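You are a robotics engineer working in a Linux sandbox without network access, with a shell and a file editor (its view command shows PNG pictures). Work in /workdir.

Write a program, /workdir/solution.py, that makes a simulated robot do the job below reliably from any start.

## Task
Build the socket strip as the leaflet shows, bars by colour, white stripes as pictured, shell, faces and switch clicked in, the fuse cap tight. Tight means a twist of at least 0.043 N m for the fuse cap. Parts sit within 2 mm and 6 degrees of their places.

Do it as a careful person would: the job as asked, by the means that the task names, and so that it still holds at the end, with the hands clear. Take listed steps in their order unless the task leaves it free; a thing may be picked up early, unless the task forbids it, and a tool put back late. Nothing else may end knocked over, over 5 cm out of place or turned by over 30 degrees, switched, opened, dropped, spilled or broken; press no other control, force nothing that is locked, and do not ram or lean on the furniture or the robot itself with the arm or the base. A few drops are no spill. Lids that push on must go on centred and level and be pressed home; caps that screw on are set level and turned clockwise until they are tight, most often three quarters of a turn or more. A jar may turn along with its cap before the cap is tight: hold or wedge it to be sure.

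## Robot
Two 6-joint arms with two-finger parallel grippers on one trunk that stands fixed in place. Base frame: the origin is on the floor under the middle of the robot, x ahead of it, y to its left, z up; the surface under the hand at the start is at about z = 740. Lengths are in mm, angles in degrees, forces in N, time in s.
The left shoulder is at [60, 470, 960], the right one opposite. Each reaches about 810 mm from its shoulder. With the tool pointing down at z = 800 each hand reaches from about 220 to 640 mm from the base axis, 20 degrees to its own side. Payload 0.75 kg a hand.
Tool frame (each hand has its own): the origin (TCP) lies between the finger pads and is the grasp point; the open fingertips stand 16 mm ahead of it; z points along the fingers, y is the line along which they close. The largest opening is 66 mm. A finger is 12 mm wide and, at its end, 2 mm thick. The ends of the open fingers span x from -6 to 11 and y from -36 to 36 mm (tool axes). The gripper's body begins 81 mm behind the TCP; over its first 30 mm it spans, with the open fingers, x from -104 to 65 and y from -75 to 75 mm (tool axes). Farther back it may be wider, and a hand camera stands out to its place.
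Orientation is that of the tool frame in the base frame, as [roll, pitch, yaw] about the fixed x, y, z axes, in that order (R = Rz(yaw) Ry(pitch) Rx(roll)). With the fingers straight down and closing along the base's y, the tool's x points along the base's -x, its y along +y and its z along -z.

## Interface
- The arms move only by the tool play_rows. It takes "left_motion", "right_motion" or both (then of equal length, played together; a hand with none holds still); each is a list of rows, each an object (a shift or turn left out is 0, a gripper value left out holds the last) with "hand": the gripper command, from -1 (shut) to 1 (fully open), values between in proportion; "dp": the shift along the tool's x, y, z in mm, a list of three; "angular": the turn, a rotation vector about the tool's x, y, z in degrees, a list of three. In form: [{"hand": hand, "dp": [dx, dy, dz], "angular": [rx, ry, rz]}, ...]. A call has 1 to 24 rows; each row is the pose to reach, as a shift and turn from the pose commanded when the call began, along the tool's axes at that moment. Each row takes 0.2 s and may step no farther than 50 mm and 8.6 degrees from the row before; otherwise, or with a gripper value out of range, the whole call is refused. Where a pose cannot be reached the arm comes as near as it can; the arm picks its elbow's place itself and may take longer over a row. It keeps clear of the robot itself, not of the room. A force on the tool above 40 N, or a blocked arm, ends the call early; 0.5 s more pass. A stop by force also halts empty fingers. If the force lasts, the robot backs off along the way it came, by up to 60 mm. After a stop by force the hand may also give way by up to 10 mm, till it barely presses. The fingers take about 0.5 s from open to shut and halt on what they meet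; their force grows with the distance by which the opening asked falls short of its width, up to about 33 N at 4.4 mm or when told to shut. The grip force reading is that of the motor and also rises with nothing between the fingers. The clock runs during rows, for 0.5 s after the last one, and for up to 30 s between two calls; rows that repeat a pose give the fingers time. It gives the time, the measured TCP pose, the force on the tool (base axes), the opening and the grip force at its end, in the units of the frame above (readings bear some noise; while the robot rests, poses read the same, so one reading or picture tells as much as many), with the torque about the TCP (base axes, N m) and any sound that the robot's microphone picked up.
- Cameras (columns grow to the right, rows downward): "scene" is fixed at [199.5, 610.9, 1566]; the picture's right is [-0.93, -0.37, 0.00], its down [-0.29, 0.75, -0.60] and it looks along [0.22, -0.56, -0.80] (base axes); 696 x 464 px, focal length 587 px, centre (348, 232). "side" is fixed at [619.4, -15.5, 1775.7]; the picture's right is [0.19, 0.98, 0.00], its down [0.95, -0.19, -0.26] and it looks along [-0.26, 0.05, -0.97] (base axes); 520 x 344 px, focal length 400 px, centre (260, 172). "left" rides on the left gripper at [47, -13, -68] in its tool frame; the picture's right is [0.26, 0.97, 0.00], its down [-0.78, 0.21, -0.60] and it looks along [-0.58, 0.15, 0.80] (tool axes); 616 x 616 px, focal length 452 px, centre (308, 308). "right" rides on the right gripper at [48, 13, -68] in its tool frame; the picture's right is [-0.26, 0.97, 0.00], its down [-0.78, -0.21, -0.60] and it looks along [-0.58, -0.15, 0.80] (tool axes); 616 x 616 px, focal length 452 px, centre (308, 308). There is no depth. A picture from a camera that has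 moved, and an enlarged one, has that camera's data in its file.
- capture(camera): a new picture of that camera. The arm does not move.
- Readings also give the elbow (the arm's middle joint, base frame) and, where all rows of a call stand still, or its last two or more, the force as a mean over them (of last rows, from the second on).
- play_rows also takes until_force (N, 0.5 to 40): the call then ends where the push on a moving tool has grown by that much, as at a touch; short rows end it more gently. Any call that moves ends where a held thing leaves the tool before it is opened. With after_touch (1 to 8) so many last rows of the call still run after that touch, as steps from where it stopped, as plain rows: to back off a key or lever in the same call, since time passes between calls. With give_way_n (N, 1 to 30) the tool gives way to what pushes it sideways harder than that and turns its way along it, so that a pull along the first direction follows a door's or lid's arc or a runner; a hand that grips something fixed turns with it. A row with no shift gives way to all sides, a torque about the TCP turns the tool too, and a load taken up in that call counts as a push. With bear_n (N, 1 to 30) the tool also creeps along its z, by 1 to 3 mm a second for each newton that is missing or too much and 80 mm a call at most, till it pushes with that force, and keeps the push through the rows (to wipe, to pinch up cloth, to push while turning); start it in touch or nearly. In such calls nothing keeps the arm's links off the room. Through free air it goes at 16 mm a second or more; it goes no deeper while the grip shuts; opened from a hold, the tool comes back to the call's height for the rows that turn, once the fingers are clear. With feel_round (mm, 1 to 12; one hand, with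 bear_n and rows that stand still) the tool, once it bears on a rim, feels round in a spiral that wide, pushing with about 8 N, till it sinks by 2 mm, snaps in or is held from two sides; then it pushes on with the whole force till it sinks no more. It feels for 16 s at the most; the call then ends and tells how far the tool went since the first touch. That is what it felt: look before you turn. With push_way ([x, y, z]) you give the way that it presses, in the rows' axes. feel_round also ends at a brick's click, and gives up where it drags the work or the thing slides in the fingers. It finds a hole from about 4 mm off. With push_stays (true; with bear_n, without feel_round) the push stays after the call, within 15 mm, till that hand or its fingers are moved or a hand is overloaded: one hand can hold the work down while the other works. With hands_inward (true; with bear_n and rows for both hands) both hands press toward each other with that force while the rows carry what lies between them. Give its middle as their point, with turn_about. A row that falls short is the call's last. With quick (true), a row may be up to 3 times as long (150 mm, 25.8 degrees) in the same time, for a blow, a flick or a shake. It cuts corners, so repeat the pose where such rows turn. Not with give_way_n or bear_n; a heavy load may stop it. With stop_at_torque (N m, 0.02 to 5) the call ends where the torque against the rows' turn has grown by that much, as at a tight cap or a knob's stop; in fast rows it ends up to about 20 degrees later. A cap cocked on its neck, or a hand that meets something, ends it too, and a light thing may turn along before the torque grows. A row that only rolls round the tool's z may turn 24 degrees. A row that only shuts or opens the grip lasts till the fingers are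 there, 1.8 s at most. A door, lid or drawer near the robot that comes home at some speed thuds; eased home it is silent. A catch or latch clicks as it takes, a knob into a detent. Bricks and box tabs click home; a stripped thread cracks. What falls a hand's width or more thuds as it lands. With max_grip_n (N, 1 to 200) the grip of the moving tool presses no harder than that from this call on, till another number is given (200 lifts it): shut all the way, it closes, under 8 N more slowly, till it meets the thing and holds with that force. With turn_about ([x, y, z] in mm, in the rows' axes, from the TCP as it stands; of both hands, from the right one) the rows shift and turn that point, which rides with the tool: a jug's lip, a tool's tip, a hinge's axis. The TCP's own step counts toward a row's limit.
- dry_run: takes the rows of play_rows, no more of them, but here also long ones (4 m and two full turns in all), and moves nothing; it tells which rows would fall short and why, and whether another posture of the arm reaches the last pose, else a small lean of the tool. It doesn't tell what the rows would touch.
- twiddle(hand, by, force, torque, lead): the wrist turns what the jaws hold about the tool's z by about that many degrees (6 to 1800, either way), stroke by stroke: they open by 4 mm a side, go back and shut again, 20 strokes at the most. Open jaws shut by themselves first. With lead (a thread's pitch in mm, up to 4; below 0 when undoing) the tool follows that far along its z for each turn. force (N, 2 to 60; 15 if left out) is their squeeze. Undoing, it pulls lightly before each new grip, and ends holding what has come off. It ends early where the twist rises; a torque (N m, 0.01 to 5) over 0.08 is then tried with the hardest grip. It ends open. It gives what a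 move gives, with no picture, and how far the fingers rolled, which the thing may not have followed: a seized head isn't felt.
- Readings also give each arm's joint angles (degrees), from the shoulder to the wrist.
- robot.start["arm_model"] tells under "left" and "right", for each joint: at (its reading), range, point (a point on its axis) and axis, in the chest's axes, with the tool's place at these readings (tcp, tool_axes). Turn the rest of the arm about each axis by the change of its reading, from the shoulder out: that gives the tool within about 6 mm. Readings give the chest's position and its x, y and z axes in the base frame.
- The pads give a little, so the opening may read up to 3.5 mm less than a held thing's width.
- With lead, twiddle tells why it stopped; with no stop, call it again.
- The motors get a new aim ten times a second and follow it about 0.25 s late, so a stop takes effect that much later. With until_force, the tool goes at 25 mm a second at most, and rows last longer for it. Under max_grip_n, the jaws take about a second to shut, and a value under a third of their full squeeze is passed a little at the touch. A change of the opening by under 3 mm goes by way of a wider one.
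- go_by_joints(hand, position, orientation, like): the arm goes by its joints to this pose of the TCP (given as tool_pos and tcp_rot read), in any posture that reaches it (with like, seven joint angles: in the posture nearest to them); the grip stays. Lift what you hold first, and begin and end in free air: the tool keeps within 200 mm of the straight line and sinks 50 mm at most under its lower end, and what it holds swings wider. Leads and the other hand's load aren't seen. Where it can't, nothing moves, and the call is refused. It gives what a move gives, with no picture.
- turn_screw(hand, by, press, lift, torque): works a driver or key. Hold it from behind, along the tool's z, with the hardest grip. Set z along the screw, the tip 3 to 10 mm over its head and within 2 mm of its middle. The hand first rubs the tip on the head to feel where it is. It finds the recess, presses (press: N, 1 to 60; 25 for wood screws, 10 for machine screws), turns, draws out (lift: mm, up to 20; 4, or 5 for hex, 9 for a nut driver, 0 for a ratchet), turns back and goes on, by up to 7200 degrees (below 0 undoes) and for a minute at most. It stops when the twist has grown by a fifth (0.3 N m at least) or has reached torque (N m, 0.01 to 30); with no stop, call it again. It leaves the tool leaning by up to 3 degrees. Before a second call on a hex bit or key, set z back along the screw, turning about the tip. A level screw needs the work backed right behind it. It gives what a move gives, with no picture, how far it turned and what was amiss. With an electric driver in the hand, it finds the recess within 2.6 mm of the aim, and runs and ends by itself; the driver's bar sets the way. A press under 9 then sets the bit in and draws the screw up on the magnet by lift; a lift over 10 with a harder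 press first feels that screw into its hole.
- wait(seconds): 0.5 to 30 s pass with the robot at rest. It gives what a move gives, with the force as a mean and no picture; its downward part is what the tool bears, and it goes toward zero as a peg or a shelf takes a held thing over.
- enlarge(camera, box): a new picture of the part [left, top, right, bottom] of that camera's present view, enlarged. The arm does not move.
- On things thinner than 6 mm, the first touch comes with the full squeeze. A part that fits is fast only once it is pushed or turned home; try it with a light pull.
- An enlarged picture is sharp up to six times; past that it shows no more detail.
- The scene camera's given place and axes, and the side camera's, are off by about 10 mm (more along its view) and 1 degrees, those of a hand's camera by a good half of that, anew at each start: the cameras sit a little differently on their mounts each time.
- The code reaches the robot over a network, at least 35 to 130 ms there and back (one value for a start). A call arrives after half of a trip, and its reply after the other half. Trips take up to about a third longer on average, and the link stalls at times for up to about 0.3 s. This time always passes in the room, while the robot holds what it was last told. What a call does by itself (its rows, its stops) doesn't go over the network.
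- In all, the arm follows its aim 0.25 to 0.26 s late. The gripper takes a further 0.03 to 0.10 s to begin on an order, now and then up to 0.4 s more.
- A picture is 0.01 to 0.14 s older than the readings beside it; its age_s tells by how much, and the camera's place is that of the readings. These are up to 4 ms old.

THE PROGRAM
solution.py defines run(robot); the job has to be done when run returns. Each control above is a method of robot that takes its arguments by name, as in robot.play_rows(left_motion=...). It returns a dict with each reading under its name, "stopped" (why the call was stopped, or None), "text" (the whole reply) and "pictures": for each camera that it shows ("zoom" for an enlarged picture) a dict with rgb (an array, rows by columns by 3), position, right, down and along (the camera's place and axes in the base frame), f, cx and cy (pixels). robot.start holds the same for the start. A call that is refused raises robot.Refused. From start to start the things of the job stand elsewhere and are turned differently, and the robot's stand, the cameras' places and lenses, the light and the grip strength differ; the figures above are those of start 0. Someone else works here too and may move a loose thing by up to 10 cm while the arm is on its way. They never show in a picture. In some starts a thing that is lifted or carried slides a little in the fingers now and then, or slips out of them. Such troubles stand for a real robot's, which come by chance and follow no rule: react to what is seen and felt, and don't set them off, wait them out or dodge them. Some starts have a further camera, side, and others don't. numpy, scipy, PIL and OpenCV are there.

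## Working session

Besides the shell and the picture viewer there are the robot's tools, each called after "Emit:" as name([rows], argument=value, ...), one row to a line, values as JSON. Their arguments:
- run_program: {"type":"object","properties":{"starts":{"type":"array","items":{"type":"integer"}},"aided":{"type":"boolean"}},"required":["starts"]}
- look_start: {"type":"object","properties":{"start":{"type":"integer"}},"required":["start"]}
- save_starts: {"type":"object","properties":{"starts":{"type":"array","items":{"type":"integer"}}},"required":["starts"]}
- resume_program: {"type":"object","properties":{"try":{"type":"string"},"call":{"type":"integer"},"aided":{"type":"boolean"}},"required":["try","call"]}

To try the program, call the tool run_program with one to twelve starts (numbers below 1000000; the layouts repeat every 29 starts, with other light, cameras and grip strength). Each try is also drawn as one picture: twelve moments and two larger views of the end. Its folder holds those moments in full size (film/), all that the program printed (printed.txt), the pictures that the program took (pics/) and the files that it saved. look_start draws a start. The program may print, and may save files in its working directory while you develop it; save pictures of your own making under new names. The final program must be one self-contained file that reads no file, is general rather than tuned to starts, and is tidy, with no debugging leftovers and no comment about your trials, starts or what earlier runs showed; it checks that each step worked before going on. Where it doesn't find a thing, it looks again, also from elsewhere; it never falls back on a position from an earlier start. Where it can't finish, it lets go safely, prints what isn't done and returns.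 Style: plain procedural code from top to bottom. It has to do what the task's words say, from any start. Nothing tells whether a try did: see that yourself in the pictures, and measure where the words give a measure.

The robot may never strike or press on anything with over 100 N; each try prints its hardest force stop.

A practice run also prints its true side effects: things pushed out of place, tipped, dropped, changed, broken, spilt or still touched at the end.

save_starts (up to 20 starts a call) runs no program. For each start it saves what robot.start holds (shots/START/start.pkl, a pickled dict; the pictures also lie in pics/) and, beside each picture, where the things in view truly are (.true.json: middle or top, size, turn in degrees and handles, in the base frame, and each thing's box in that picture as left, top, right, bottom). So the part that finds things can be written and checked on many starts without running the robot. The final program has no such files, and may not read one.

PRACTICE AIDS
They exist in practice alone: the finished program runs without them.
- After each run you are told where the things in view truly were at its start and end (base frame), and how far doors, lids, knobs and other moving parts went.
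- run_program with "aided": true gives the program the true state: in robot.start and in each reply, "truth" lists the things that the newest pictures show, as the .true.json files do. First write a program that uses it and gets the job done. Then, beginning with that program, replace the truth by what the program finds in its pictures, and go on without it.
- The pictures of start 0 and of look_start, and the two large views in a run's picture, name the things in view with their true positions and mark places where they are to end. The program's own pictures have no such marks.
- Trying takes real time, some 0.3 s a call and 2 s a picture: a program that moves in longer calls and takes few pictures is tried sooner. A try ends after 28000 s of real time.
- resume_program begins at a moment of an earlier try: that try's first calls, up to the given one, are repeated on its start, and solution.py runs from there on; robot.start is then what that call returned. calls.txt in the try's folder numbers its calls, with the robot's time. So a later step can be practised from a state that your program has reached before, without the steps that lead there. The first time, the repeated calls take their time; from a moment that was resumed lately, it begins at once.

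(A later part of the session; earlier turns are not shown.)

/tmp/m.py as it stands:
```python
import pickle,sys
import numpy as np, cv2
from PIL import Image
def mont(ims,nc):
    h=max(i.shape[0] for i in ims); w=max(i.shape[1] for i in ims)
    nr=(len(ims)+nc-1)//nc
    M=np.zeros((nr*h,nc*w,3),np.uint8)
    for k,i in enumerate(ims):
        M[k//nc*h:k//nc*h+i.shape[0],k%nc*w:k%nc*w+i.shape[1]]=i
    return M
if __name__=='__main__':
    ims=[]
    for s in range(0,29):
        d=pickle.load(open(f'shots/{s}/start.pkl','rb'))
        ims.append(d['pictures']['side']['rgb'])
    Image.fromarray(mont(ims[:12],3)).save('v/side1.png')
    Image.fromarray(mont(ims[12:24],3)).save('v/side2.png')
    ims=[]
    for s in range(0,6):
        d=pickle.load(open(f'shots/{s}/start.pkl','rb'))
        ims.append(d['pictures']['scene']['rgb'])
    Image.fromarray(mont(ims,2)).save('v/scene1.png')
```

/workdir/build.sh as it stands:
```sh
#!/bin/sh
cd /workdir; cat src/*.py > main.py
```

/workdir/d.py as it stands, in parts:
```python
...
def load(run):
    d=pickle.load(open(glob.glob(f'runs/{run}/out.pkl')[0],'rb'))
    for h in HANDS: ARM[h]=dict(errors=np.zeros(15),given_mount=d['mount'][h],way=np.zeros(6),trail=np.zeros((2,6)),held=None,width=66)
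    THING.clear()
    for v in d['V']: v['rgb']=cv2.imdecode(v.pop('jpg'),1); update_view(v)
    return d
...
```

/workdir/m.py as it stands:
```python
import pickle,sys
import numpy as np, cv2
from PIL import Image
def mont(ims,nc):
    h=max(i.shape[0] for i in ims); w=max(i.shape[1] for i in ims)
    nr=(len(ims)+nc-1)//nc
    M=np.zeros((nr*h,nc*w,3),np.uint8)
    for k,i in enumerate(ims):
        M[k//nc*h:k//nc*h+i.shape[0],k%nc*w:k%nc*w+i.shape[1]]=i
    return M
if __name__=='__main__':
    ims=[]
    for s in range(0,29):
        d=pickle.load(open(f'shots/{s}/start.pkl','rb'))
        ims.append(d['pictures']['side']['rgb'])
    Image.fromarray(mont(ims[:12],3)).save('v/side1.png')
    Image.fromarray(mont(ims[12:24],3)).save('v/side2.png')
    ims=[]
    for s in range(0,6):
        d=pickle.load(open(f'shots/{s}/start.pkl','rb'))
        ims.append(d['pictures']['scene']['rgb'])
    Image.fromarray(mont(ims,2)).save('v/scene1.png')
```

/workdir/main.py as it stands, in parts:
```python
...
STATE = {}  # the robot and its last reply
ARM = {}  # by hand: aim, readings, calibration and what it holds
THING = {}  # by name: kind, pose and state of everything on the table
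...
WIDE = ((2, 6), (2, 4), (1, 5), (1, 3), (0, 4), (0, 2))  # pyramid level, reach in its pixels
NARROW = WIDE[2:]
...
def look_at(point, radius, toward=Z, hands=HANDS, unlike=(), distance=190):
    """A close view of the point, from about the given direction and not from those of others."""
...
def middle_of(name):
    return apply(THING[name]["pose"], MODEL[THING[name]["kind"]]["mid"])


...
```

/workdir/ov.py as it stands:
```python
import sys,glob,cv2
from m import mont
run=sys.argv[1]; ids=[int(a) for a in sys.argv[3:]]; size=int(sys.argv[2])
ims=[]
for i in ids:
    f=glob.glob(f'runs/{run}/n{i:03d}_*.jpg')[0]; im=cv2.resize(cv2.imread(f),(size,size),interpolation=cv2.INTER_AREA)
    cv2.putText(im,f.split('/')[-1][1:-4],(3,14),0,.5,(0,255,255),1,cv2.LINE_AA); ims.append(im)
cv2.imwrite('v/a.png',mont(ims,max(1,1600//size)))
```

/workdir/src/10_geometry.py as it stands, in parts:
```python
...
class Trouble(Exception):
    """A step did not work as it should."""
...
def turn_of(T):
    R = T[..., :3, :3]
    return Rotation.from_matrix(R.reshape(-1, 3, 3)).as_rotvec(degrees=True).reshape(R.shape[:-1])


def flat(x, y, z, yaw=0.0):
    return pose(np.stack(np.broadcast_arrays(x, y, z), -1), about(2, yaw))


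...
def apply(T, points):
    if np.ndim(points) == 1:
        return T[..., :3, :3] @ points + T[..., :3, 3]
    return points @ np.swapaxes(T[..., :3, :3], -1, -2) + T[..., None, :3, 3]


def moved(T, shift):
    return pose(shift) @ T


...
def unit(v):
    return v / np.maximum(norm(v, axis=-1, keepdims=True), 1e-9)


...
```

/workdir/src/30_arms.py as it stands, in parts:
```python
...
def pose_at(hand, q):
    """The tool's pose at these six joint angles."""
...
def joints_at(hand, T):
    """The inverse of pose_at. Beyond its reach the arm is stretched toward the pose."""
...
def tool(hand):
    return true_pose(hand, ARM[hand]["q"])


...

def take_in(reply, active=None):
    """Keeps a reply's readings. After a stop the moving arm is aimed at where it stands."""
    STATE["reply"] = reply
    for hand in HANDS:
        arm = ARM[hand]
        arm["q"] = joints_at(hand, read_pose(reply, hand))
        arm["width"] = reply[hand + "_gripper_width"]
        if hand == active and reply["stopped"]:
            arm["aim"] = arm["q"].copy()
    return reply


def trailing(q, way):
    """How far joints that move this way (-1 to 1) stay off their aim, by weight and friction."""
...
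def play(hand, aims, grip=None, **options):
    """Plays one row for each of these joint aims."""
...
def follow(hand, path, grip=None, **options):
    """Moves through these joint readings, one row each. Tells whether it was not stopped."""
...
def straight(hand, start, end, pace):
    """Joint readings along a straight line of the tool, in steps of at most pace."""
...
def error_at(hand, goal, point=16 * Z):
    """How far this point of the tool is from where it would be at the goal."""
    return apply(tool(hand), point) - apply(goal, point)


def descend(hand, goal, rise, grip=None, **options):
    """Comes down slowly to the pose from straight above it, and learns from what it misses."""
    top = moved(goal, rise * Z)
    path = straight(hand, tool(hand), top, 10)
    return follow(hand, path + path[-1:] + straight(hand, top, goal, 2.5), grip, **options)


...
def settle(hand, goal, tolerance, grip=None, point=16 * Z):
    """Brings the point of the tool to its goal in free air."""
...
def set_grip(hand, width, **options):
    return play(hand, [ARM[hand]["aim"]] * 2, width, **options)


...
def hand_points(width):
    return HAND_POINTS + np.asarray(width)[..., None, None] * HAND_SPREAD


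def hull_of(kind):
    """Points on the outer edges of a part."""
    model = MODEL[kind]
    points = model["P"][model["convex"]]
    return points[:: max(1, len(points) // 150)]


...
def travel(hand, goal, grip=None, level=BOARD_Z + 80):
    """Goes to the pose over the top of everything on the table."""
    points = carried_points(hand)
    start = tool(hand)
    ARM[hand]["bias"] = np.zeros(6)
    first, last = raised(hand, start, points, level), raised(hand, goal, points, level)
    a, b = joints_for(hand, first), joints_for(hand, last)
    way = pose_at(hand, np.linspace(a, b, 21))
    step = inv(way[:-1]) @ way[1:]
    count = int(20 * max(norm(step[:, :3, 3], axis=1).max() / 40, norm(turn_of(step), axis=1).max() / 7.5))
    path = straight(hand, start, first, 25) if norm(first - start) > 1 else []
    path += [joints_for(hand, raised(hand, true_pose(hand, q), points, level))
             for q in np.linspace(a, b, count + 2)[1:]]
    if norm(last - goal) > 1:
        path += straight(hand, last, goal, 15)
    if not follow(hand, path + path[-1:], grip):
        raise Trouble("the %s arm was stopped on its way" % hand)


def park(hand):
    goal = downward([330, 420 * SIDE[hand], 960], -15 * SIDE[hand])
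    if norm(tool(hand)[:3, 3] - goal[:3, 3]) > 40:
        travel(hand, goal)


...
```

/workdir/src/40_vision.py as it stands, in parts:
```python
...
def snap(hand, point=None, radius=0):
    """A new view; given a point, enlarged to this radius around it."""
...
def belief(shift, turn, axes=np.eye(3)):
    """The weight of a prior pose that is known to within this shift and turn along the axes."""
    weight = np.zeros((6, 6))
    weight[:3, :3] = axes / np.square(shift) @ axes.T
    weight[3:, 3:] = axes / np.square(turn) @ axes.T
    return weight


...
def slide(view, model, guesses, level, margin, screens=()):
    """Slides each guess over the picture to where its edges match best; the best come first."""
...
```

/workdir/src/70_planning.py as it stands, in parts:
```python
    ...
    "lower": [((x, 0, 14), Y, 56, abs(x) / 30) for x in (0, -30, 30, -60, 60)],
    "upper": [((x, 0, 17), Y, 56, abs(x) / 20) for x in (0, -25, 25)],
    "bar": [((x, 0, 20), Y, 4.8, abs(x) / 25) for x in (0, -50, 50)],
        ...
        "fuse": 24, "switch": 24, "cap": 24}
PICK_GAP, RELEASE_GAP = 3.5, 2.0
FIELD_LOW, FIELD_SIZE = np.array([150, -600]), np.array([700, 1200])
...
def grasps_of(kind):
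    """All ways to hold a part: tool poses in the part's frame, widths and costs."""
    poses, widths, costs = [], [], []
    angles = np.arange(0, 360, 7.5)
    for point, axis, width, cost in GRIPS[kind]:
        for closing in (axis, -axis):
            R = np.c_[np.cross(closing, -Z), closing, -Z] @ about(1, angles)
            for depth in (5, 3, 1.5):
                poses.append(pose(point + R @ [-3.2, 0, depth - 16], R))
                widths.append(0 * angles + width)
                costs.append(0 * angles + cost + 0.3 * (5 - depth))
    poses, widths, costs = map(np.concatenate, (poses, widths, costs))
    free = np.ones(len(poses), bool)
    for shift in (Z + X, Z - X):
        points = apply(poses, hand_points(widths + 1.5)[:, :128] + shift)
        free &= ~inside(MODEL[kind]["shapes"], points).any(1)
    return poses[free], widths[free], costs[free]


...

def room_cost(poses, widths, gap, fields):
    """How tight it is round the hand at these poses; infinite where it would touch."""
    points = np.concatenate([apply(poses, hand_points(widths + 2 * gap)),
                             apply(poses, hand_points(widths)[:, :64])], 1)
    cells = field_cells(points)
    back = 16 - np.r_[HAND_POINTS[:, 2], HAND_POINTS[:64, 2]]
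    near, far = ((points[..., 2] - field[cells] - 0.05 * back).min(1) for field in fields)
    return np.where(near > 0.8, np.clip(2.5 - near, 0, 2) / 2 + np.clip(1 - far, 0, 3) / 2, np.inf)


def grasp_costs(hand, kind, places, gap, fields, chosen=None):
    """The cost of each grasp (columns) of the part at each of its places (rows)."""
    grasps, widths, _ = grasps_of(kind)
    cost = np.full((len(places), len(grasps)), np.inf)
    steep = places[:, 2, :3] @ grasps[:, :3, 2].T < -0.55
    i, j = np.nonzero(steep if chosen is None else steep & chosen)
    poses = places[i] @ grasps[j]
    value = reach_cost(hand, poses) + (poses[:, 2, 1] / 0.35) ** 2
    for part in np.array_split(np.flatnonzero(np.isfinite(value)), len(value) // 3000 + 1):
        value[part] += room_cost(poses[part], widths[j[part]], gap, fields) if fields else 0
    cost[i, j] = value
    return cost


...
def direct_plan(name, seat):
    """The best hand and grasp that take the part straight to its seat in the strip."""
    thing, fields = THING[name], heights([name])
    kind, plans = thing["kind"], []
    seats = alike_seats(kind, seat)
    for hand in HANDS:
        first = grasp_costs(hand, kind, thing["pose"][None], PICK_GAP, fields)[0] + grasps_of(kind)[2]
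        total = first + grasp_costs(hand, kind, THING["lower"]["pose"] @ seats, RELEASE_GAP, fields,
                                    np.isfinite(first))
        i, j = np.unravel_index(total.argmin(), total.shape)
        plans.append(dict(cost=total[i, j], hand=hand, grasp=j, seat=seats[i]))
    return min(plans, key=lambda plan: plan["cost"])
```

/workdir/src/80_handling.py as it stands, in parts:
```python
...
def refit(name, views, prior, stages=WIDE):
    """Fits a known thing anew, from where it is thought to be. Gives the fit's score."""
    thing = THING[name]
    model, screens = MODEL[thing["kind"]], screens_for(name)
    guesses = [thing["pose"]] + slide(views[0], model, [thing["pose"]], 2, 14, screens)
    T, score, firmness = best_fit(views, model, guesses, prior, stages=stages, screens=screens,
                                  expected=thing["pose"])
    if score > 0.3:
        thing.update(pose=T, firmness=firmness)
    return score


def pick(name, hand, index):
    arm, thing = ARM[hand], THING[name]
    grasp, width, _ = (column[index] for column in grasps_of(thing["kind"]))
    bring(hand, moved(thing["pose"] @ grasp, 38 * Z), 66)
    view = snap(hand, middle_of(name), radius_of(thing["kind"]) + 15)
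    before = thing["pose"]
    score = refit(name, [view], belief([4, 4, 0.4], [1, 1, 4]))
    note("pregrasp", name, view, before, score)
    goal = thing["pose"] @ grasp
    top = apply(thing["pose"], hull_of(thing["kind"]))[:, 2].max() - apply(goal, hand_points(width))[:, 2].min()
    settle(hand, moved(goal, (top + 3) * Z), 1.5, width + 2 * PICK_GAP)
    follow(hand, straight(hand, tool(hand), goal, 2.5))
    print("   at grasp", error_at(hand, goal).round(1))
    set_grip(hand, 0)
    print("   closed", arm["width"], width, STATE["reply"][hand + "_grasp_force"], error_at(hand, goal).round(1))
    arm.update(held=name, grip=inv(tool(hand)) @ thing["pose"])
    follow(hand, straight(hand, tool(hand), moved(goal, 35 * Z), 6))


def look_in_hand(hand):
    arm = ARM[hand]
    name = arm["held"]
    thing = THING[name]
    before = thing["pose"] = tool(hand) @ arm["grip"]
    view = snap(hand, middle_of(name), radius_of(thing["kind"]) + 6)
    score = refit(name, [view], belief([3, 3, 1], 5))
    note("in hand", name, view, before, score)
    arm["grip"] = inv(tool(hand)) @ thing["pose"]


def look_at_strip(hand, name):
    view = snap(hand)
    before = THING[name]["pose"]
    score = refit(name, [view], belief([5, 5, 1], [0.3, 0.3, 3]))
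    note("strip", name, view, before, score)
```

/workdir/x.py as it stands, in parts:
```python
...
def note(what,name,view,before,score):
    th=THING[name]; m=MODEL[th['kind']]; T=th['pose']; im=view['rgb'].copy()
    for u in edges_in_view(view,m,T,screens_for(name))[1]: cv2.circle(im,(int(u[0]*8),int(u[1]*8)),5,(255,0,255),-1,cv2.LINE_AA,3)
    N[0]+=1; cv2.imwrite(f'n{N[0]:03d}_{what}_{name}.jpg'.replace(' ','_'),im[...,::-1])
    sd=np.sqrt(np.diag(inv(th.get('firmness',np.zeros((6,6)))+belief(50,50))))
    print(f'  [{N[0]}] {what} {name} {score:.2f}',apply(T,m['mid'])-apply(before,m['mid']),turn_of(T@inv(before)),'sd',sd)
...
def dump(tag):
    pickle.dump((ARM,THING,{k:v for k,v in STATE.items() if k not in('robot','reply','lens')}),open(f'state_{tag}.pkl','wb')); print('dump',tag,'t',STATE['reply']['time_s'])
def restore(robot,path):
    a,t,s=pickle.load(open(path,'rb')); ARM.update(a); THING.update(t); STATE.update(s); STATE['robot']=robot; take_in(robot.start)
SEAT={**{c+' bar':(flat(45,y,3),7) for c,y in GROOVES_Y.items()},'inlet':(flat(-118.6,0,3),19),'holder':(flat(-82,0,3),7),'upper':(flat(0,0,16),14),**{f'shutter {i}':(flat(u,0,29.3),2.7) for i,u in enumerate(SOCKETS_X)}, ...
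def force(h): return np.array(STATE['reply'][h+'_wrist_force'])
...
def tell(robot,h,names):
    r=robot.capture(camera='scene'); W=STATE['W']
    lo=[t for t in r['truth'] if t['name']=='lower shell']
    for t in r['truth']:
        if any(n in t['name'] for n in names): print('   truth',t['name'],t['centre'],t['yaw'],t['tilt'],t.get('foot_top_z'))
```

View /workdir/v/a.png

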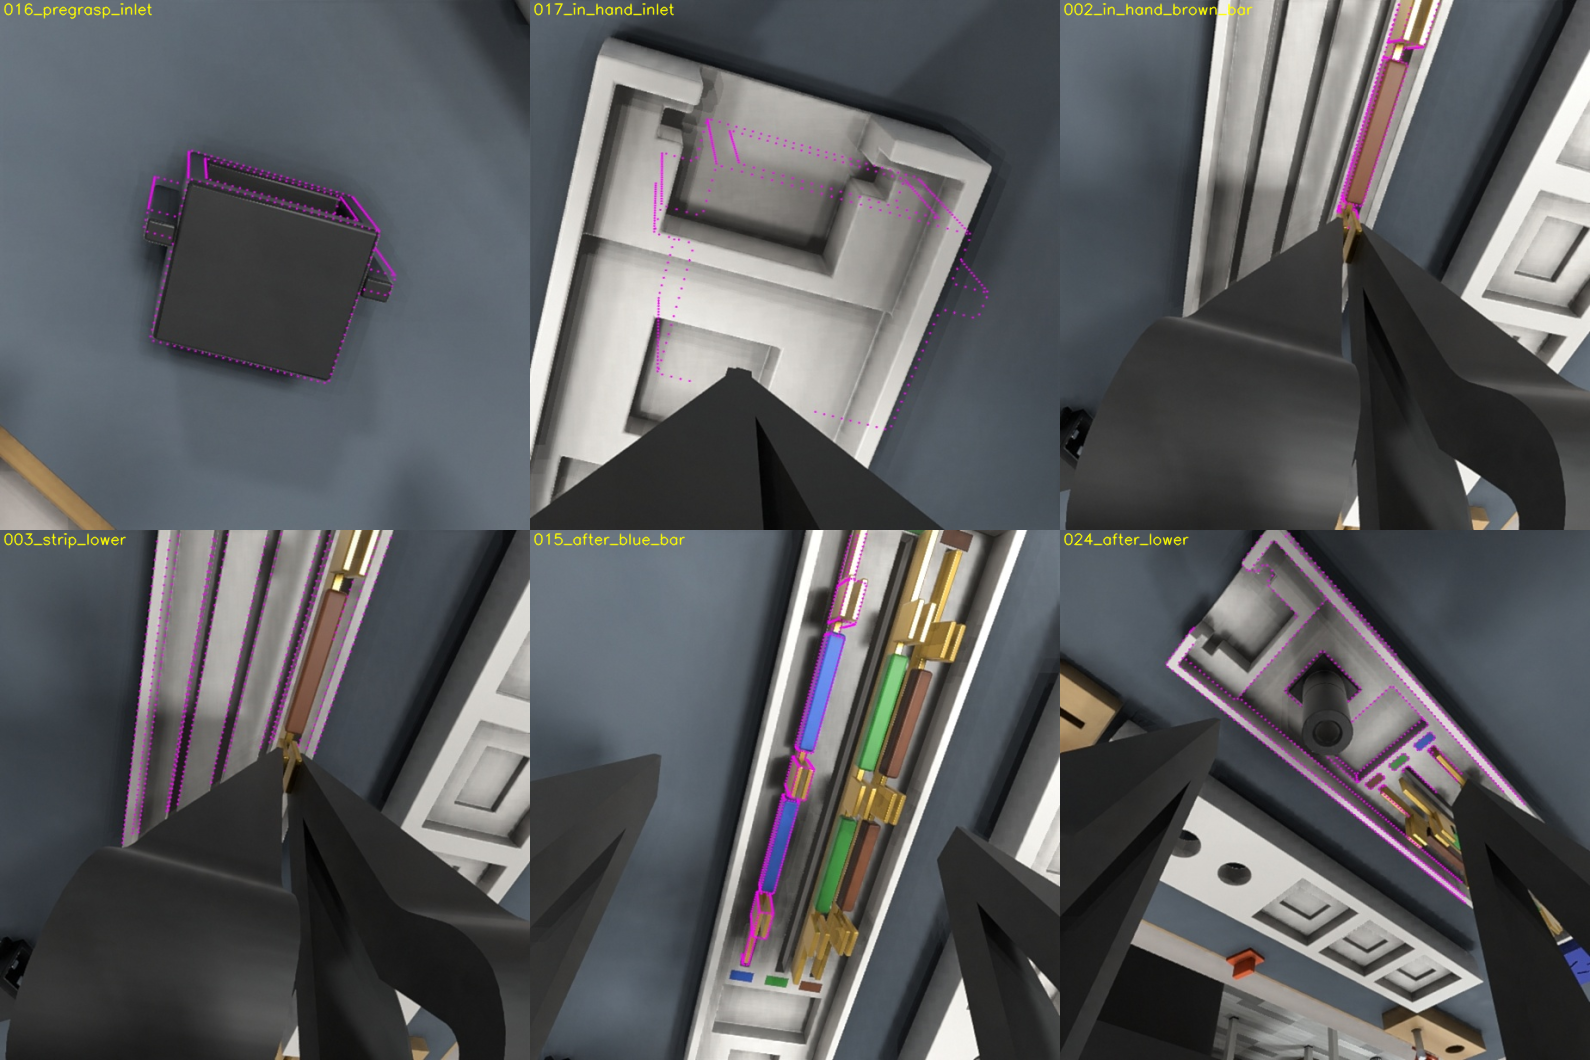

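```bash
cd /workdir; python - <<'E'
import re
p='src/70_planning.py'; s=open(p).read()
s=s.replace('''    """All ways to hold a part: tool poses in the part's frame, widths and costs."""
    poses, widths, costs = [], [], []''','''    """All ways to hold a part: tool poses in its frame, widths, openings to come with, and costs."""
    poses, widths, costs = [], [], []''')
s=s.replace('''    return poses[free], widths[free], costs[free]
''','''    openings = np.minimum(np.ptp(hull_of(kind) @ poses[:, :3, 1].T, axis=0) + 2 * PICK_GAP, 66)
    return dict(pose=poses[free], width=widths[free], opening=openings[free], cost=costs[free],
                release=widths[free] + 2 * RELEASE_GAP)
''')
s=s.replace("PICK_GAP, RELEASE_GAP = 3.5, 2.0","PICK_GAP, RELEASE_GAP = 4.0, 2.0")
s=s.replace("def room_cost(poses, widths, gap, fields):","def room_cost(poses, widths, openings, fields):").replace("hand_points(widths + 2 * gap)","hand_points(openings)")
s=s.replace("def grasp_costs(hand, kind, places, gap, fields, chosen=None):","def grasp_costs(hand, kind, places, stage, fields, chosen=None):")
s=s.replace("    grasps, widths, _ = grasps_of(kind)\n","    grasps, widths, openings = (grasps_of(kind)[key] for key in (\"pose\", \"width\", stage))\n")
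s=s.replace("room_cost(poses[part], widths[j[part]], gap, fields)","room_cost(poses[part], widths[j[part]], openings[j[part]], fields)")
s=s.replace('thing["pose"][None], PICK_GAP, fields)[0] + grasps_of(kind)[2]','thing["pose"][None], "opening", fields)[0] + grasps_of(kind)["cost"]').replace("seats, RELEASE_GAP, fields",'seats, "release", fields')
open(p,'w').write(s)
p='src/80_handling.py'; s=open(p).read()
s=s.replace('''    grasp, width, _ = (column[index] for column in grasps_of(thing["kind"]))''','''    grasp, width, opening = (grasps_of(thing["kind"])[key][index] for key in ("pose", "width", "opening"))''')
s=s.replace("1.5, width + 2 * PICK_GAP)","1.5, opening)")
s=s.replace('''    guesses = [thing["pose"]] + slide(views[0], model, [thing["pose"]], 2, 14, screens)
''','''    guesses = [thing["pose"]]
    if stages == WIDE:
        guesses += slide(views[0], model, guesses, 2, 14, screens)
''')
s=s.replace("score = refit(name, [view], belief([3, 3, 1], 5))","score = refit(name, [view], belief([2, 0.3, 1], [0.5, 3, 0.5], tool(hand)[:3, :3]), NARROW)")
open(p,'w').write(s)
E
./build.sh
cat > solution.py <<'E'
import sys; sys.path.insert(0,'/workdir')
from x import *
def short(r): return ' | '.join(l for l in r['text'].split('\n') if not any(l.startswith(k) for k in('left_','right_','chest','time_s')))[:400]
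def resync(h,way=0):
    q=ARM[h]['q']; ARM[h]['aim']=q-trailing(q,np.zeros(6)+way)
def put_in(name,strip='lower'):
    seat,entry=SEAT[name]; plan=direct_plan(name,seat); h=plan['hand']; arm=ARM[h]; kind=THING[name]['kind']; w=grasps_of(kind)['width'][plan['grasp']]
    print(name,h,'cost',round(plan['cost'],1))
    pick(name,h,plan['grasp'])
    aim=lambda: THING['lower']['pose']@plan['seat']@inv(arm['grip'])
    travel(h,moved(aim(),(entry+45)*Z+unit(aim()[:3,0]*[1,1,0])*(45 if kind!='upper' else 0)+aim()[:3,1]*(70 if kind=='upper' else 0)))
    look_in_hand(h); look_at_strip(h,'lower')
    goal=aim(); point=arm['grip'][:3,3]; R=THING['lower']['pose'][:3,:3]
    err=lambda: (error_at(h,goal,point)@R,turn_of(tool(h)@inv(goal))@R,force(h))
    follow(h,straight(h,tool(h),moved(goal,(entry+15)*Z),15))
    settle(h,moved(goal,(entry+2)*Z),1.2,None,point); print('   settled',*err())
    for k in range(3):
        t=STATE['reply']['time_s']
        r=play(h,[arm['aim']]*4,bear_n=8,feel_round=3,push_way=(-tool(h)[2,:3]).tolist()); print('   feel',round(r['time_s']-t,1),*err(),r['stopped'],short(r))
        if err()[0][2]<1.2: break
    r=set_grip(h,w+2*RELEASE_GAP); arm['held']=None; print('   open',*err(),short(r))
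    if name=='brown bar': print(robot_.dry_run(**{h+'_motion':[{'dp':[0,0,-10]}]}))
    resync(h)
    THING[name]['pose']=THING['lower']['pose']@plan['seat']
    g=moved(tool(h),35*Z); follow(h,straight(h,tool(h),g,4)); print('   up',error_at(h,g),turn_of(tool(h)@inv(g))); set_grip(h,66)
    v=snap(h); b=THING['lower']['pose']; note('after','lower',v,b,refit('lower',[v],belief([5,5,1],[.3,.3,3])))
    THING[name]['pose']=THING['lower']['pose']@plan['seat']
def run(robot):
    global robot_; robot_=robot
    restore(robot,'/workdir/runs/015_start9/state_survey.pkl')
    for name in list(SEAT)[:6]:
        put_in(name); dump(name.split()[0])
    park('left'); tell(robot,'left',['bar','shell','inlet','holder'])
E
sed -i 's/^def take_in(reply, active=None):/def take_in(reply, active=None):/' src/30_arms.py; python -c "
import pickle; d=pickle.load(open('shots/9/start.pkl','rb')); print(d.keys()); print(d['text'][:300])"
```

```text
dict_keys(['stopped', 'text', 'time_s', 'left_tool_pos', 'left_tcp_rot', 'left_wrist_force', 'left_wrist_torque', 'left_gripper_width', 'left_grasp_force', 'left_joint angles', 'left_elbow', 'right_tool_pos', 'right_tcp_rot', 'right_wrist_force', 'right_wrist_torque', 'right_gripper_width', 'right_grasp_force', 'right_joint angles', 'right_elbow', 'chest position', 'chest axes', 'pictures', 'arm_model'])
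time_s: 0.0
left_tool_pos: [268.3, 108.6, 1068.5]
left_tcp_rot: [178.9, -0.7, 179.8]
left_wrist_force: [-0.3, 0.7, -1.1]
left_wrist_torque: [-0.01, 0.0, 0.03]
left_gripper_width: 66.0
left_grasp_force: 0.0
left_joint angles: [60.0, 12.5, 0.0, 72.1, 0.1, 96.7, 59.7]
left_elbow: [123.0, 360.3, 1240.7]
```

Emit:
resume_program(try="015_start9", call=26, aided=true)

```text
start 9: the program ran to its end; ended at 414 s after 146 calls; force stops 0; side effects: none; picture: runs/016_start9/film.png
truly, at the start (base frame, mm): lower shell middle [459.0, 70.0, 762.0], turned -90.0 degrees; brown contact bar middle [309.0, 287.0, 764.0], turned -90.0 degrees; green contact bar middle [344.0, 287.0, 764.0], turned -90.0 degrees; blue contact bar middle [379.0, 287.0, 764.0], turned -90.0 degrees; power inlet middle [535.0, 182.0, 763.0], turned 34.0 degrees; fuse holder middle [301.0, 149.0, 773.0], turned -42.0 degrees; ceramic fuse middle [307.0, -100.0, 769.0], turned -90.0 degrees; safety shutter middle [276.0, -362.0, 749.0], turned 129.0 degrees; safety shutter middle [280.0, 54.0, 757.0], turned 167.0 degrees; safety shutter middle [258.0, -181.0, 752.0], turned -11.0 degrees; upper shell middle [364.0, 70.0, 762.0], turned -90.0 degrees; switch button middle [631.0, -39.0, 752.0], turned -86.0 degrees; fuse cap middle [284.0, -262.0, 747.0], turned -156.0 degrees; socket face middle [449.0, -110.0, 758.0], turned -90.0 degrees; socket face middle [477.0, -192.0, 758.0], turned -34.0 degrees; socket face middle [557.0, -170.0, 758.0], turned 104.0 degrees
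truly, at the end (base frame, mm): lower shell middle [450.0, 74.0, 762.0], turned -90.0 degrees; brown contact bar middle [435.0, 30.0, 765.0], turned -90.0 degrees; green contact bar middle [450.0, 29.0, 765.0], turned -90.0 degrees; blue contact bar middle [464.0, 30.0, 765.0], turned -90.0 degrees; power inlet middle [450.0, 194.0, 766.0], turned -90.0 degrees; fuse holder middle [450.0, 156.0, 776.0], turned -91.0 degrees; ceramic fuse middle [307.0, -100.0, 769.0], turned -90.0 degrees; safety shutter middle [276.0, -362.0, 749.0], turned 129.0 degrees; safety shutter middle [280.0, 54.0, 757.0], turned 167.0 degrees; safety shutter middle [256.0, -180.0, 751.0], turned -3.0 degrees; upper shell middle [455.0, 74.0, 792.0], turned -93.0 degrees; switch button middle [631.0, -39.0, 752.0], turned -86.0 degrees; fuse cap middle [284.0, -262.0, 747.0], turned -156.0 degrees; socket face middle [449.0, -110.0, 758.0], turned -90.0 degrees; socket face middle [477.0, -192.0, 758.0], turned -34.0 degrees; socket face middle [557.0, -170.0, 758.0], turned 104.0 degrees
ttled [ 0.8 -0.9  9.8] [-0.1 -0.2 -0.2] [-0.3 -1.3  1.3]
   feel 8.1 [-0.5 -4.3 -1.6] [ 0.7 -0.9 -0.1] [-0.5  0.4  4.3] stopped in row 4 (left hand): it sank and bears again, or is held from two sides; the commanded pose is now the measured one left joints allow a turn about the tool's z of: [50.0, -300.0] | the left tool went since the first touch: [-5.9, 3.1, -7.1] | stopped in row 4 (left hand): it sank and bears again, or is held from two sides; the commanded pose is now the measured one
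   open [-0.1 -3.7 -1.6] [ 0.8 -1.  -0.1] [ 1.  -1.4 -0.4] left joints allow a turn about the tool's z of: [50.0, -300.0]
   up [ 0.6 -0.3  1.6] [0.1 0.2 0. ]
  [20] after lower 0.63 [-2.7  1.4 -0.3] [ 0.  -0.1  0.9] sd [0.1 0.1 0.3 0.3 0.2 0.1]
dump holder t 321.4
upper left cost 0.0
  [21] pregrasp upper 0.68 [ 0.1 -0.5  0.5] [-0.2  0.1 -0.1] sd [0.1 0.1 0.2 0.1 0.3 0. ]
   at grasp [ 0.2 -0.3 -0.8]
   closed 55.0 56.0 33.2 [ 0.1 -0.7 -1. ]
  [22] in hand upper 0.56 [-0.1 -0.2 -0.9] [-0.   0.3 -0. ] sd [0.1 0.1 0.1 0.1 0.2 0. ]
  [23] strip lower 0.47 [-1.2  1.  -0. ] [ 0. -0. -0.] sd [0.2 0.2 0.5 0.3 0.5 0.1]
   settled [-1.3  0.5 15.3] [ 0.3  0.1 -0.1] [ 0.9  0.5 -0.1]
   feel 17.5 [ 2.3  2.9 13. ] [ 0.2 -0.1 -0.4] [-2.7  0.5  9.9] None left joints allow a turn about the tool's z of: [130.0, -210.0] | the left tool went since the first touch: [1.7, -3.0, -0.3]
   feel 16.8 [ 2.4  3.9 12.7] [ 1.  -0.4 -3.9] [-1.7  0.7  4.4] None left joints allow a turn about the tool's z of: [130.0, -220.0] | the left tool went since the first touch: [0.3, 1.3, -0.3]
   feel 16.8 [ 3.2  4.6 12.1] [ 0.1  0.2 -3.3] [-8.9  7.5 10.8] None left joints allow a turn about the tool's z of: [130.0, -220.0] | the left tool went since the first touch: [1.2, -0.8, -0.6]
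   open [ 2.1  3.8 12.6] [-0.2  0.5 -3.3] [-2.2  2.2 -0.4] left joints allow a turn about the tool's z of: [130.0, -220.0]
   up [  3.7   1.5 -11.1] [ 0.   0.1 -0.1]
  [24] after lower 0.00 [0. 0. 0.] [ 0.  0. -0.] sd [0.2 0.2 0.5 0.3 0.5 0.1]
dump upper t 410.2
   truth lower shell [450.0, 74.0, 762.0] -90.0 0 [751.0, 773.0]
   truth brown contact bar [435.0, 30.0, 765.0] -90.0 0 [754.0, 776.0]
   truth green contact bar [450.0, 29.0, 765.0] -90.0 0 [754.0, 776.0]
   truth blue contact bar [464.0, 30.0, 765.0] -90.0 0 [754.0, 776.0]
   truth power inlet [450.0, 194.0, 766.0] -90.0 0 [754.0, 778.0]
   truth fuse holder [450.0, 156.0, 776.0] -91.0 0 [754.0, 799.0]
   truth upper shell [455.0, 74.0, 792.0] -93.0 6 [768.0, 816.0]
```

```bash
cd /workdir; sed -e 's/stopped in row 4 (left hand): it sank and bears again, or is held from two sides; the commanded pose is now the measured one/SANK/g' -e 's/left joints allow a turn about the tool.s z of: [^]]*]//' runs/016_start9/printed.txt | head -75 | cut -c1-330; python ov.py 016_start9 530 3 15 20 22 23 24
```

```text
brown bar left cost 1.1
  [1] pregrasp brown bar 0.49 [-0.7  0.  -0. ] [-0.3 -0.2 -0.1] sd [0.1 0.1 0.5 0.6 0.4 0.1]
   at grasp [-0.3  0.5 -0.7]
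   closed 3.8 4.8 32.7 [-0.6  0.2 -0.9]
  [2] in hand brown bar 0.56 [-0.1 -1.1  0.5] [-0.3  0.   0.1] sd [0.1 0.1 0.6 1.1 0.4 0.2]
  [3] strip lower 0.68 [-0.2 -0.6 -0.2] [0.1 0.1 0.1] sd [0.2 0.1 1.2 0.7 0.6 0.1]
   settled [-0.6  0.1  8.2] [ 0.1  0.2 -0.3] [0.2 0.1 2.2]
   feel 17.6 [1.1 0.4 0.1] [ 0.8 -1.2 -0.1] [-2.1  0.4  5.6] None  | the left tool went since the first touch: [-0.5, 0.3, -4.6]
   open [-6.5  2.9 -7.4] [ 0.5 -0.   0.4] [ 1.2 -0.7  3.9] 
{'stopped': None, 'text': 'every row is in reach', 'every row is in reach': '', 'truth': [{'name': 'lower shell', 'centre': [459.0, 70.0, 762.0], 'size': [260.0, 56.0, 22.0], 'yaw': -90.0, 'tilt': 0, 'foot_top_z': [751.0, 773.0]}, {'name': 'brown contact bar', 'centre': [447.0, 25.0, 765.0], 'size': [150.0, 5.0, 22.0], 'yaw': -9
   up [-3.   2.6 -9. ] [ 0.7  1.1 -0.7]
  [4] after lower 0.65 [ 0.6 -0.4  0.3] [-0.3  0.1 -0.2] sd [0.  0.2 0.1 0.1 0.3 0. ]
dump brown t 105.0
green bar left cost 1.5
  [5] pregrasp green bar 0.47 [-0.6 -0.5 -0. ] [-0.2  0.1 -0.1] sd [0.1 0.1 0.4 0.6 0.5 0.1]
   at grasp [ 0.3 -0.  -0.4]
   closed 4.1 4.8 32.8 [ 0.4 -0.1 -0.6]
  [6] in hand green bar 0.38 [-0.4 -0.1  0.8] [ 1.2  0.6 -0.2] sd [0.2 0.1 0.7 1.1 0.5 0.3]
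  [7] strip lower 0.62 [ 0.4 -0.8  0.4] [0. 0. 0.] sd [0.1 0.1 1.  0.6 0.6 0.1]
   settled [-0.4 -1.4  8.7] [-0.3  0.  -0. ] [0.1 0.3 1.2]
   feel 17.7 [-2.  -3.9 -0.8] [-0.3 -0.3 -0.2] [-9.4  9.7 14.3] None  | the left tool went since the first touch: [-3.0, 2.9, -4.9]
   open [-1.8 -4.1 -0.6] [-0.4 -0.4 -0.2] [ 1.2 -1.7 -0.5] 
   up [  2.9   0.  -10.6] [-0.  -0.6  0.6]
  [8] after lower 0.60 [-3.5  2.5 -0.3] [-0.1  0.1  0.1] sd [0.  0.3 0.2 0.1 0.3 0. ]
dump green t 160.4
blue bar left cost 1.7
  [9] pregrasp blue bar 0.48 [-0.7 -0.5 -0. ] [-0.3  0.1 -0. ] sd [0.1 0.1 0.4 0.5 0.5 0.1]
   at grasp [ 0.8 -0.6  0.4]
   closed 4.1 4.8 32.8 [ 1.1 -0.6  0.3]
  [10] in hand blue bar 0.34 [ 0.1  0.2 -0.2] [2.1 0.1 0.1] sd [0.2 0.1 0.8 1.6 0.5 0.3]
  [11] strip lower 0.62 [ 0.5 -0.7  0.2] [0.  0.1 0. ] sd [0.4 0.1 1.3 0.7 0.7 0.2]
   settled [-2.  -2.9  2.5] [-0.6  0.5  0. ] [-4.1  2.9  3. ]
   feel 17.2 [ 0.8 -1.8 -2.2] [ 0.6 -1.3  0.6] [ 5.1 -6.1  5.6] None  | the left tool went since the first touch: [-0.1, -0.8, -4.7]
   open [-3.3 -4.7 -5.6] [ 0.1 -0.5  0.5] [ 1.9 -1.7  2. ] 
   up [-4.5  1.4  5.1] [ 0.4  0.6 -0.7]
  [12] after lower 0.63 [-1.1  0.1 -0.3] [-0.1  0.  -0.6] sd [0.1 0.3 0.2 0.1 0.4 0. ]
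dump blue t 220.9
inlet left cost 0.3
  [13] pregrasp inlet 0.27 [0. 0. 0.] [0. 0. 0.] sd [50. 50. 50. 50. 50. 50.]
   at grasp [-0.2  0.   0.5]
   closed 24.9 25.9 33.4 [-0.   0.5 -0.9]
  [14] in hand inlet 0.17 [0. 0. 0.] [-0. -0.  0.] sd [50. 50. 50. 50. 50. 50.]
  [15] strip lower 0.57 [-0.8  1.2  0. ] [ 0.1 -0.  -0.1] sd [0.2 1.1 0.7 0.6 0.9 0.2]
   settled [-0.5  0.  18.6] [-0.1  0.  -0.1] [0.3 0.3 7.5]
   feel 5.8 [ 1.4  1.1 10.4] [ 0.1 -0.2  0.3] [-0.8 -0.2  2.4] SANK  | the left tool went since the first touch: [1.0, -1.8, -8.1] | SANK
   feel 13.5 [-0.2 -3.5  0. ] [ 0.4 -1.3  1.1] [ 0.2 -1.7  3.1] SANK  | the left tool went since the first touch: [-4.3, 2.6, -10.1] | SANK
   open [-0.2 -3.5  0.1] [ 0.4 -1.3  1.1] [ 1.1 -0.1 -0.5] 
   up [ 2.9 -3.5  4.6] [-1.1 -0.9  1.2]
  [16] after lower 0.53 [-1.5  2.7 -0.3] [0.  0.  0.6] sd [0.  0.1 0.1 0.1 0.4 0. ]
dump inlet t 283.0
holder left cost 0.0
  [17] pregrasp holder 0.39 [-0.1 -0.5  0.2] [-0.6  0.3 -0.2] sd [0.  0.2 0.5 0.2 0.1 0.4]
   at grasp [-0.1  0.9 -1.6]
   closed 14.4 16.0 33.1 [-0.1  0.9 -1.7]
  [18] in hand holder 0.37 [-0.8  0.  -0.8] [-0.3 -0.3 -0.1] sd [0.2 0.1 0.4 0.2 0.2 0.4]
  [19] strip lower 0.72 [ 0.4 -0.1  0.1] [-0.1 -0.2  0.1] sd [0.3 0.1 0.7 0.5 0.3 0.2]
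   settled [ 0.8 -0.9  9.8] [-0.1 -0.2 -0.2] [-0.3 -1.3  1.3]
   feel 8.1 [-0.5 -4.3 -1.6] [ 0.7 -0.9 -0.1] [-0.5  0.4  4.3] SANK  | the left tool went since the first touch: [-5.9, 3.1, -7.1] | SANK
   open [-0.1 -3.7 -1.6] [ 0.8 -1.  -0.1] [ 1.  -1.4 -0.4] 
   up [ 0.6 -0.3  1.6] [0.1 0.2 0. ]
  [20] after lower 0.63 [-2.7  1.4 -0.3] [ 0.  -0.1  0.9] sd [0.1 0.1 0.3 0.3 0.2 0.1]
dump holder t 321.4
upper left cost 0.0
  [21] pregrasp upper 0.68 [ 0.1 -0.5  0.5] [-0.2  0.1 -0.1] sd [0.1 0.1 0.2 0.1 0.3 0. ]
   at grasp [ 0.2 -0.3 -0.8]
   closed 55.0 56.0 33.2 [ 0.1 -0.7 -1. ]
  [22] in hand upper 0.56 [-0.1 -0.2 -0.9] [-0.   0.3 -0. ] sd [0.1 0.1 0.1 0.1 0.2 0. ]
  [23] strip lower 0.47 [-1.2  1.  -0. ] [ 0. -0. -0.] sd [0.2 0.2 0.5 0.3 0.5 0.1]
   settled [-1.3  0.5 15.3] [ 0.3  0.1 -0.1] [ 0.9  0.5 -0.1]
   feel 17.5 [ 2.3  2.9 13. ] [ 0.2 -0.1 -0.4] [-2.7  0.5  9.9] None  | the left tool went since the first touch: [1.7, -3.0, -0.3]
   feel 16.8 [ 2.4  3.9 12.7] [ 1.  -0.4 -3.9] [-1.7  0.7  4.4] None  | the left tool went since the first touch: [0.3, 1.3, -0.3]
   feel 16.8 [ 3.2  4.6 12.1] [ 0.1  0.2 -3.3] [-8.9  7.5 10.8] None  | the left tool went since the first touch: [1.2, -0.8, -0.6]
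   open [ 2.1  3.8 12.6] [-0.2  0.5 -3.3] [-2.2  2.2 -0.4] 
   up [  3.7   1.5 -11.1] [ 0.   0.1 -0.1]
  [24] after lower 0.00 [0. 0. 0.] [ 0.  0. -0.] sd [0.2 0.2 0.5 0.3 0.5 0.1]
```

View /workdir/v/a.png

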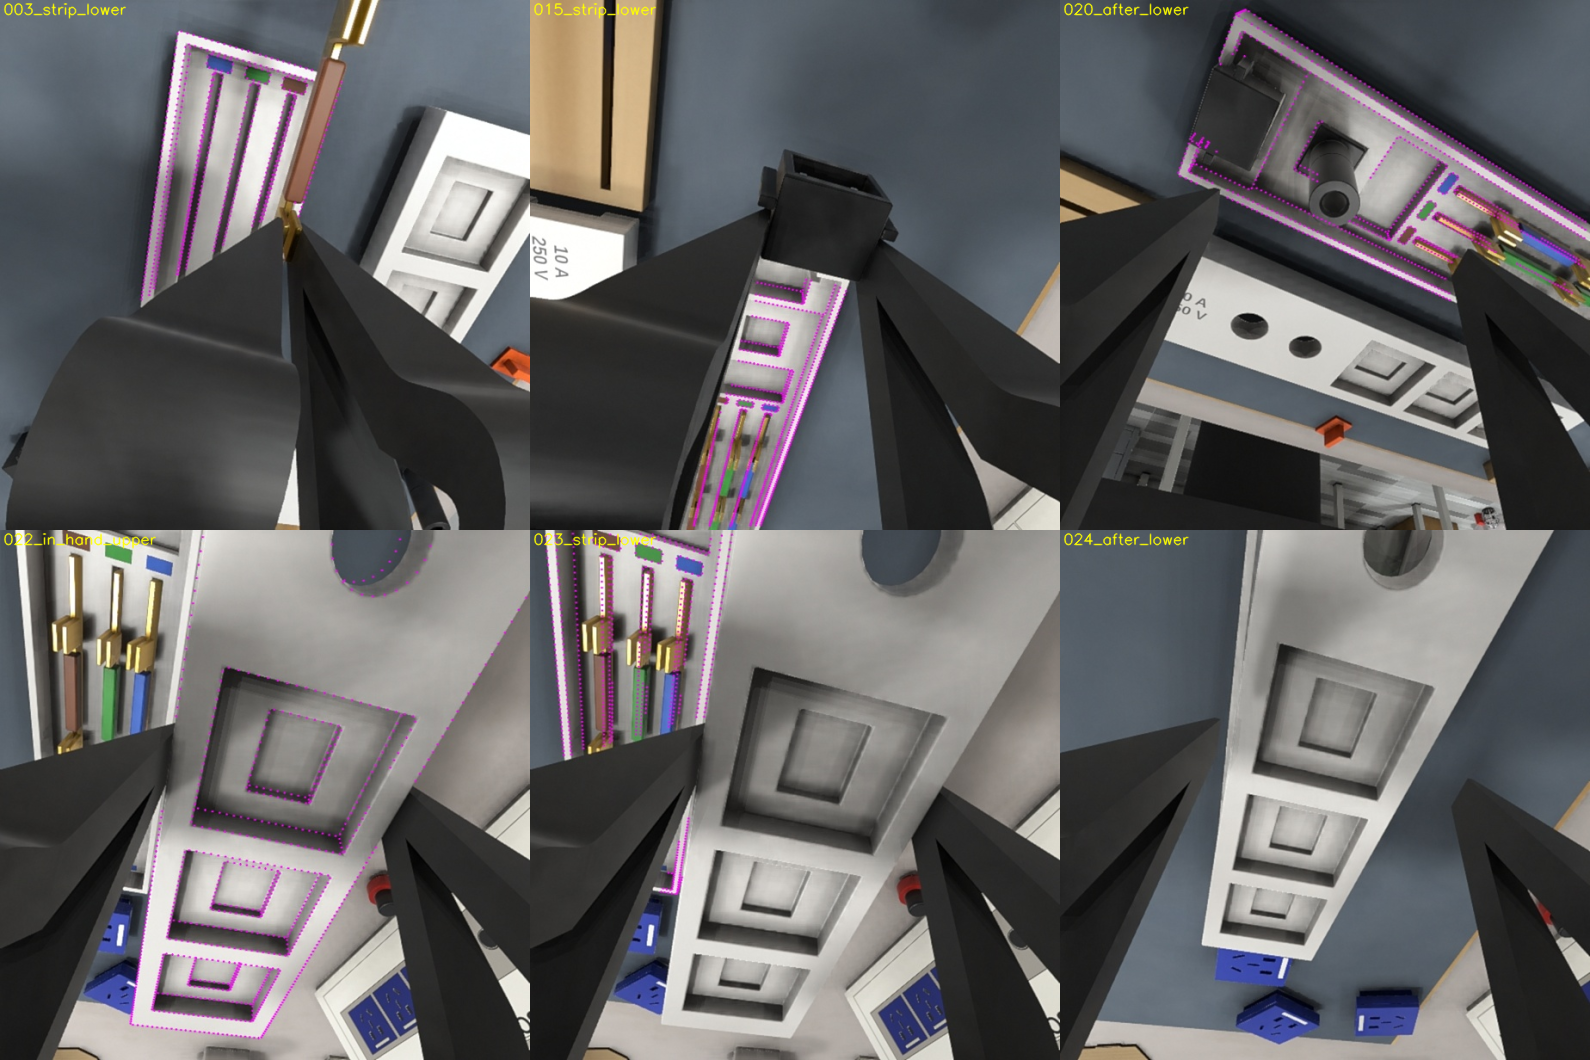

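```bash
cd /workdir; grep -n "321\.[0-9] s" runs/016_start9/calls.txt; python - <<'E'
p='src/70_planning.py'; s=open(p).read()
s=s.replace('"upper": [((x, 0, 17), Y, 56, abs(x) / 20) for x in (0, -25, 25)],','"upper": [((x, 0, 17), Y, 56, abs(x + 55) / 15) for x in (-55, -70, -40, -25)],')
open(p,'w').write(s)
p='src/30_arms.py'; s=open(p).read()
s=s.replace('''        raise Trouble("the %s arm was stopped on its way" % hand)
''','''        raise Trouble("the %s arm was stopped on its way" % hand)
    miss = ARM[hand]["q"] - path[-1]
    ARM[hand]["aim"] += miss - np.clip(miss, -0.4, 0.4)
''')
open(p,'w').write(s)
E
./build.sh
cat >> x.py <<'E'
LOG=[]
_play=main.play
def play(hand,aims,grip=None,**o):
    r=_play(hand,aims,grip,**o)
    LOG.append(dict(hand=hand,aim=np.array(aims[-1]),q=ARM[hand]['q'].copy(),F=np.array(r[hand+'_wrist_force']),M=np.array(r[hand+'_wrist_torque']),stopped=r['stopped'],o=o))
    s=short(r)
    if s: print('      *',s)
    return r
main.play=play
def short(r): return ' | '.join(l for l in r['text'].split('\n') if l and not any(l.startswith(k) for k in('left_','right_','chest','time_s','left joints','right joints')))[:260]
E
cat > solution.py <<'E'
import sys; sys.path.insert(0,'/workdir')
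from x import *
def run(robot):
    restore(robot,'/workdir/runs/016_start9/state_holder.pkl')
    h='left'; arm=ARM[h]; name='upper'
    g=moved(tool(h),30*Z); follow(h,straight(h,tool(h),g,10)); play(h,[joints_at(h,moved(pose_at(h,arm['aim']),-20*Z))],until_force=.5); print('synced?',STATE['reply']['stopped'])
    vs=[look_at(middle_of('holder'),45,hands=[h],distance=150)]; vs.append(look_at(middle_of('holder'),45,hands=[h],unlike=vs,distance=150))
    for n,pr in(('lower',belief([5,5,1],[.3,.3,3])),('holder',belief(1,[1,1,2]))):
        b=THING[n]['pose']; note('look',n,vs[0],b,refit(n,vs,pr))
    rel=inv(THING['lower']['pose'])@THING['holder']['pose']; top=apply(rel,45*Z); print('holder top',top)
    seat=flat(0,0,16); entry=26
    plan=direct_plan(name,seat); print(plan['cost'],grasps_of('upper')['pose'][plan['grasp']][:3])
    pick(name,h,plan['grasp'])
    aim=lambda: THING['lower']['pose']@flat(top[0]+82,top[1],16)@inv(arm['grip'])
    travel(h,moved(aim(),(entry+20)*Z)); look_in_hand(h)
    goal=aim(); point=apply(arm['grip'],np.array([-82,0,6.])); R=THING['lower']['pose'][:3,:3]
    err=lambda: (error_at(h,goal,point)@R,turn_of(tool(h)@inv(goal))@R,force(h))
    settle(h,moved(goal,(entry+2)*Z),.8,None,point); print('   settled',*err())
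    shift=np.zeros(3)
    for k in range(16):
        descend(h,moved(goal,(entry-3.5)*Z+shift),8); e=error_at(h,goal,point); print('   try',*err())
        if e[2]<entry-3 : break
        shift[:2]-=.4*e[:2]
    look_in_hand(h)
    for z in(15,8,3,-2):
        follow(h,straight(h,tool(h),moved(goal,z*Z+shift),2.5)); print('   down',z,*err())
    look_in_hand(h); tell(robot,h,['shell','holder']); dump('down')
    base=arm['aim'].copy()
    for j in range(6):
        for s in(1,-1): play(h,[base+s*np.eye(6)[j]*1.0]*2)
    play(h,[base]*2); print(*err())
    pickle.dump(LOG,open('log.pkl','wb'))
    for n in (10,20,30):
        play(h,[arm['aim']]*8,bear_n=n,push_way=(-tool(h)[2,:3]).tolist()); print('bear',n,*err())
    tell(robot,h,['shell','holder'])
    play(h,[joints_at(h,moved(pose_at(h,arm['aim']),-15*Z))],until_force=1); print('stop',*err())
    play(h,[arm['q']-trailing(arm['q'],0)]*2); print('neutral',*err())
    set_grip(h,66); arm['held']=None; print('open',*err()); arm['bias']*=0
    g=moved(tool(h),35*Z); follow(h,straight(h,tool(h),g,4)); print('   up',error_at(h,g),turn_of(tool(h)@inv(g))); dump('upper')
E
```

```text
144:144 321.4 s play_rows
145:145 321.5 s capture
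```

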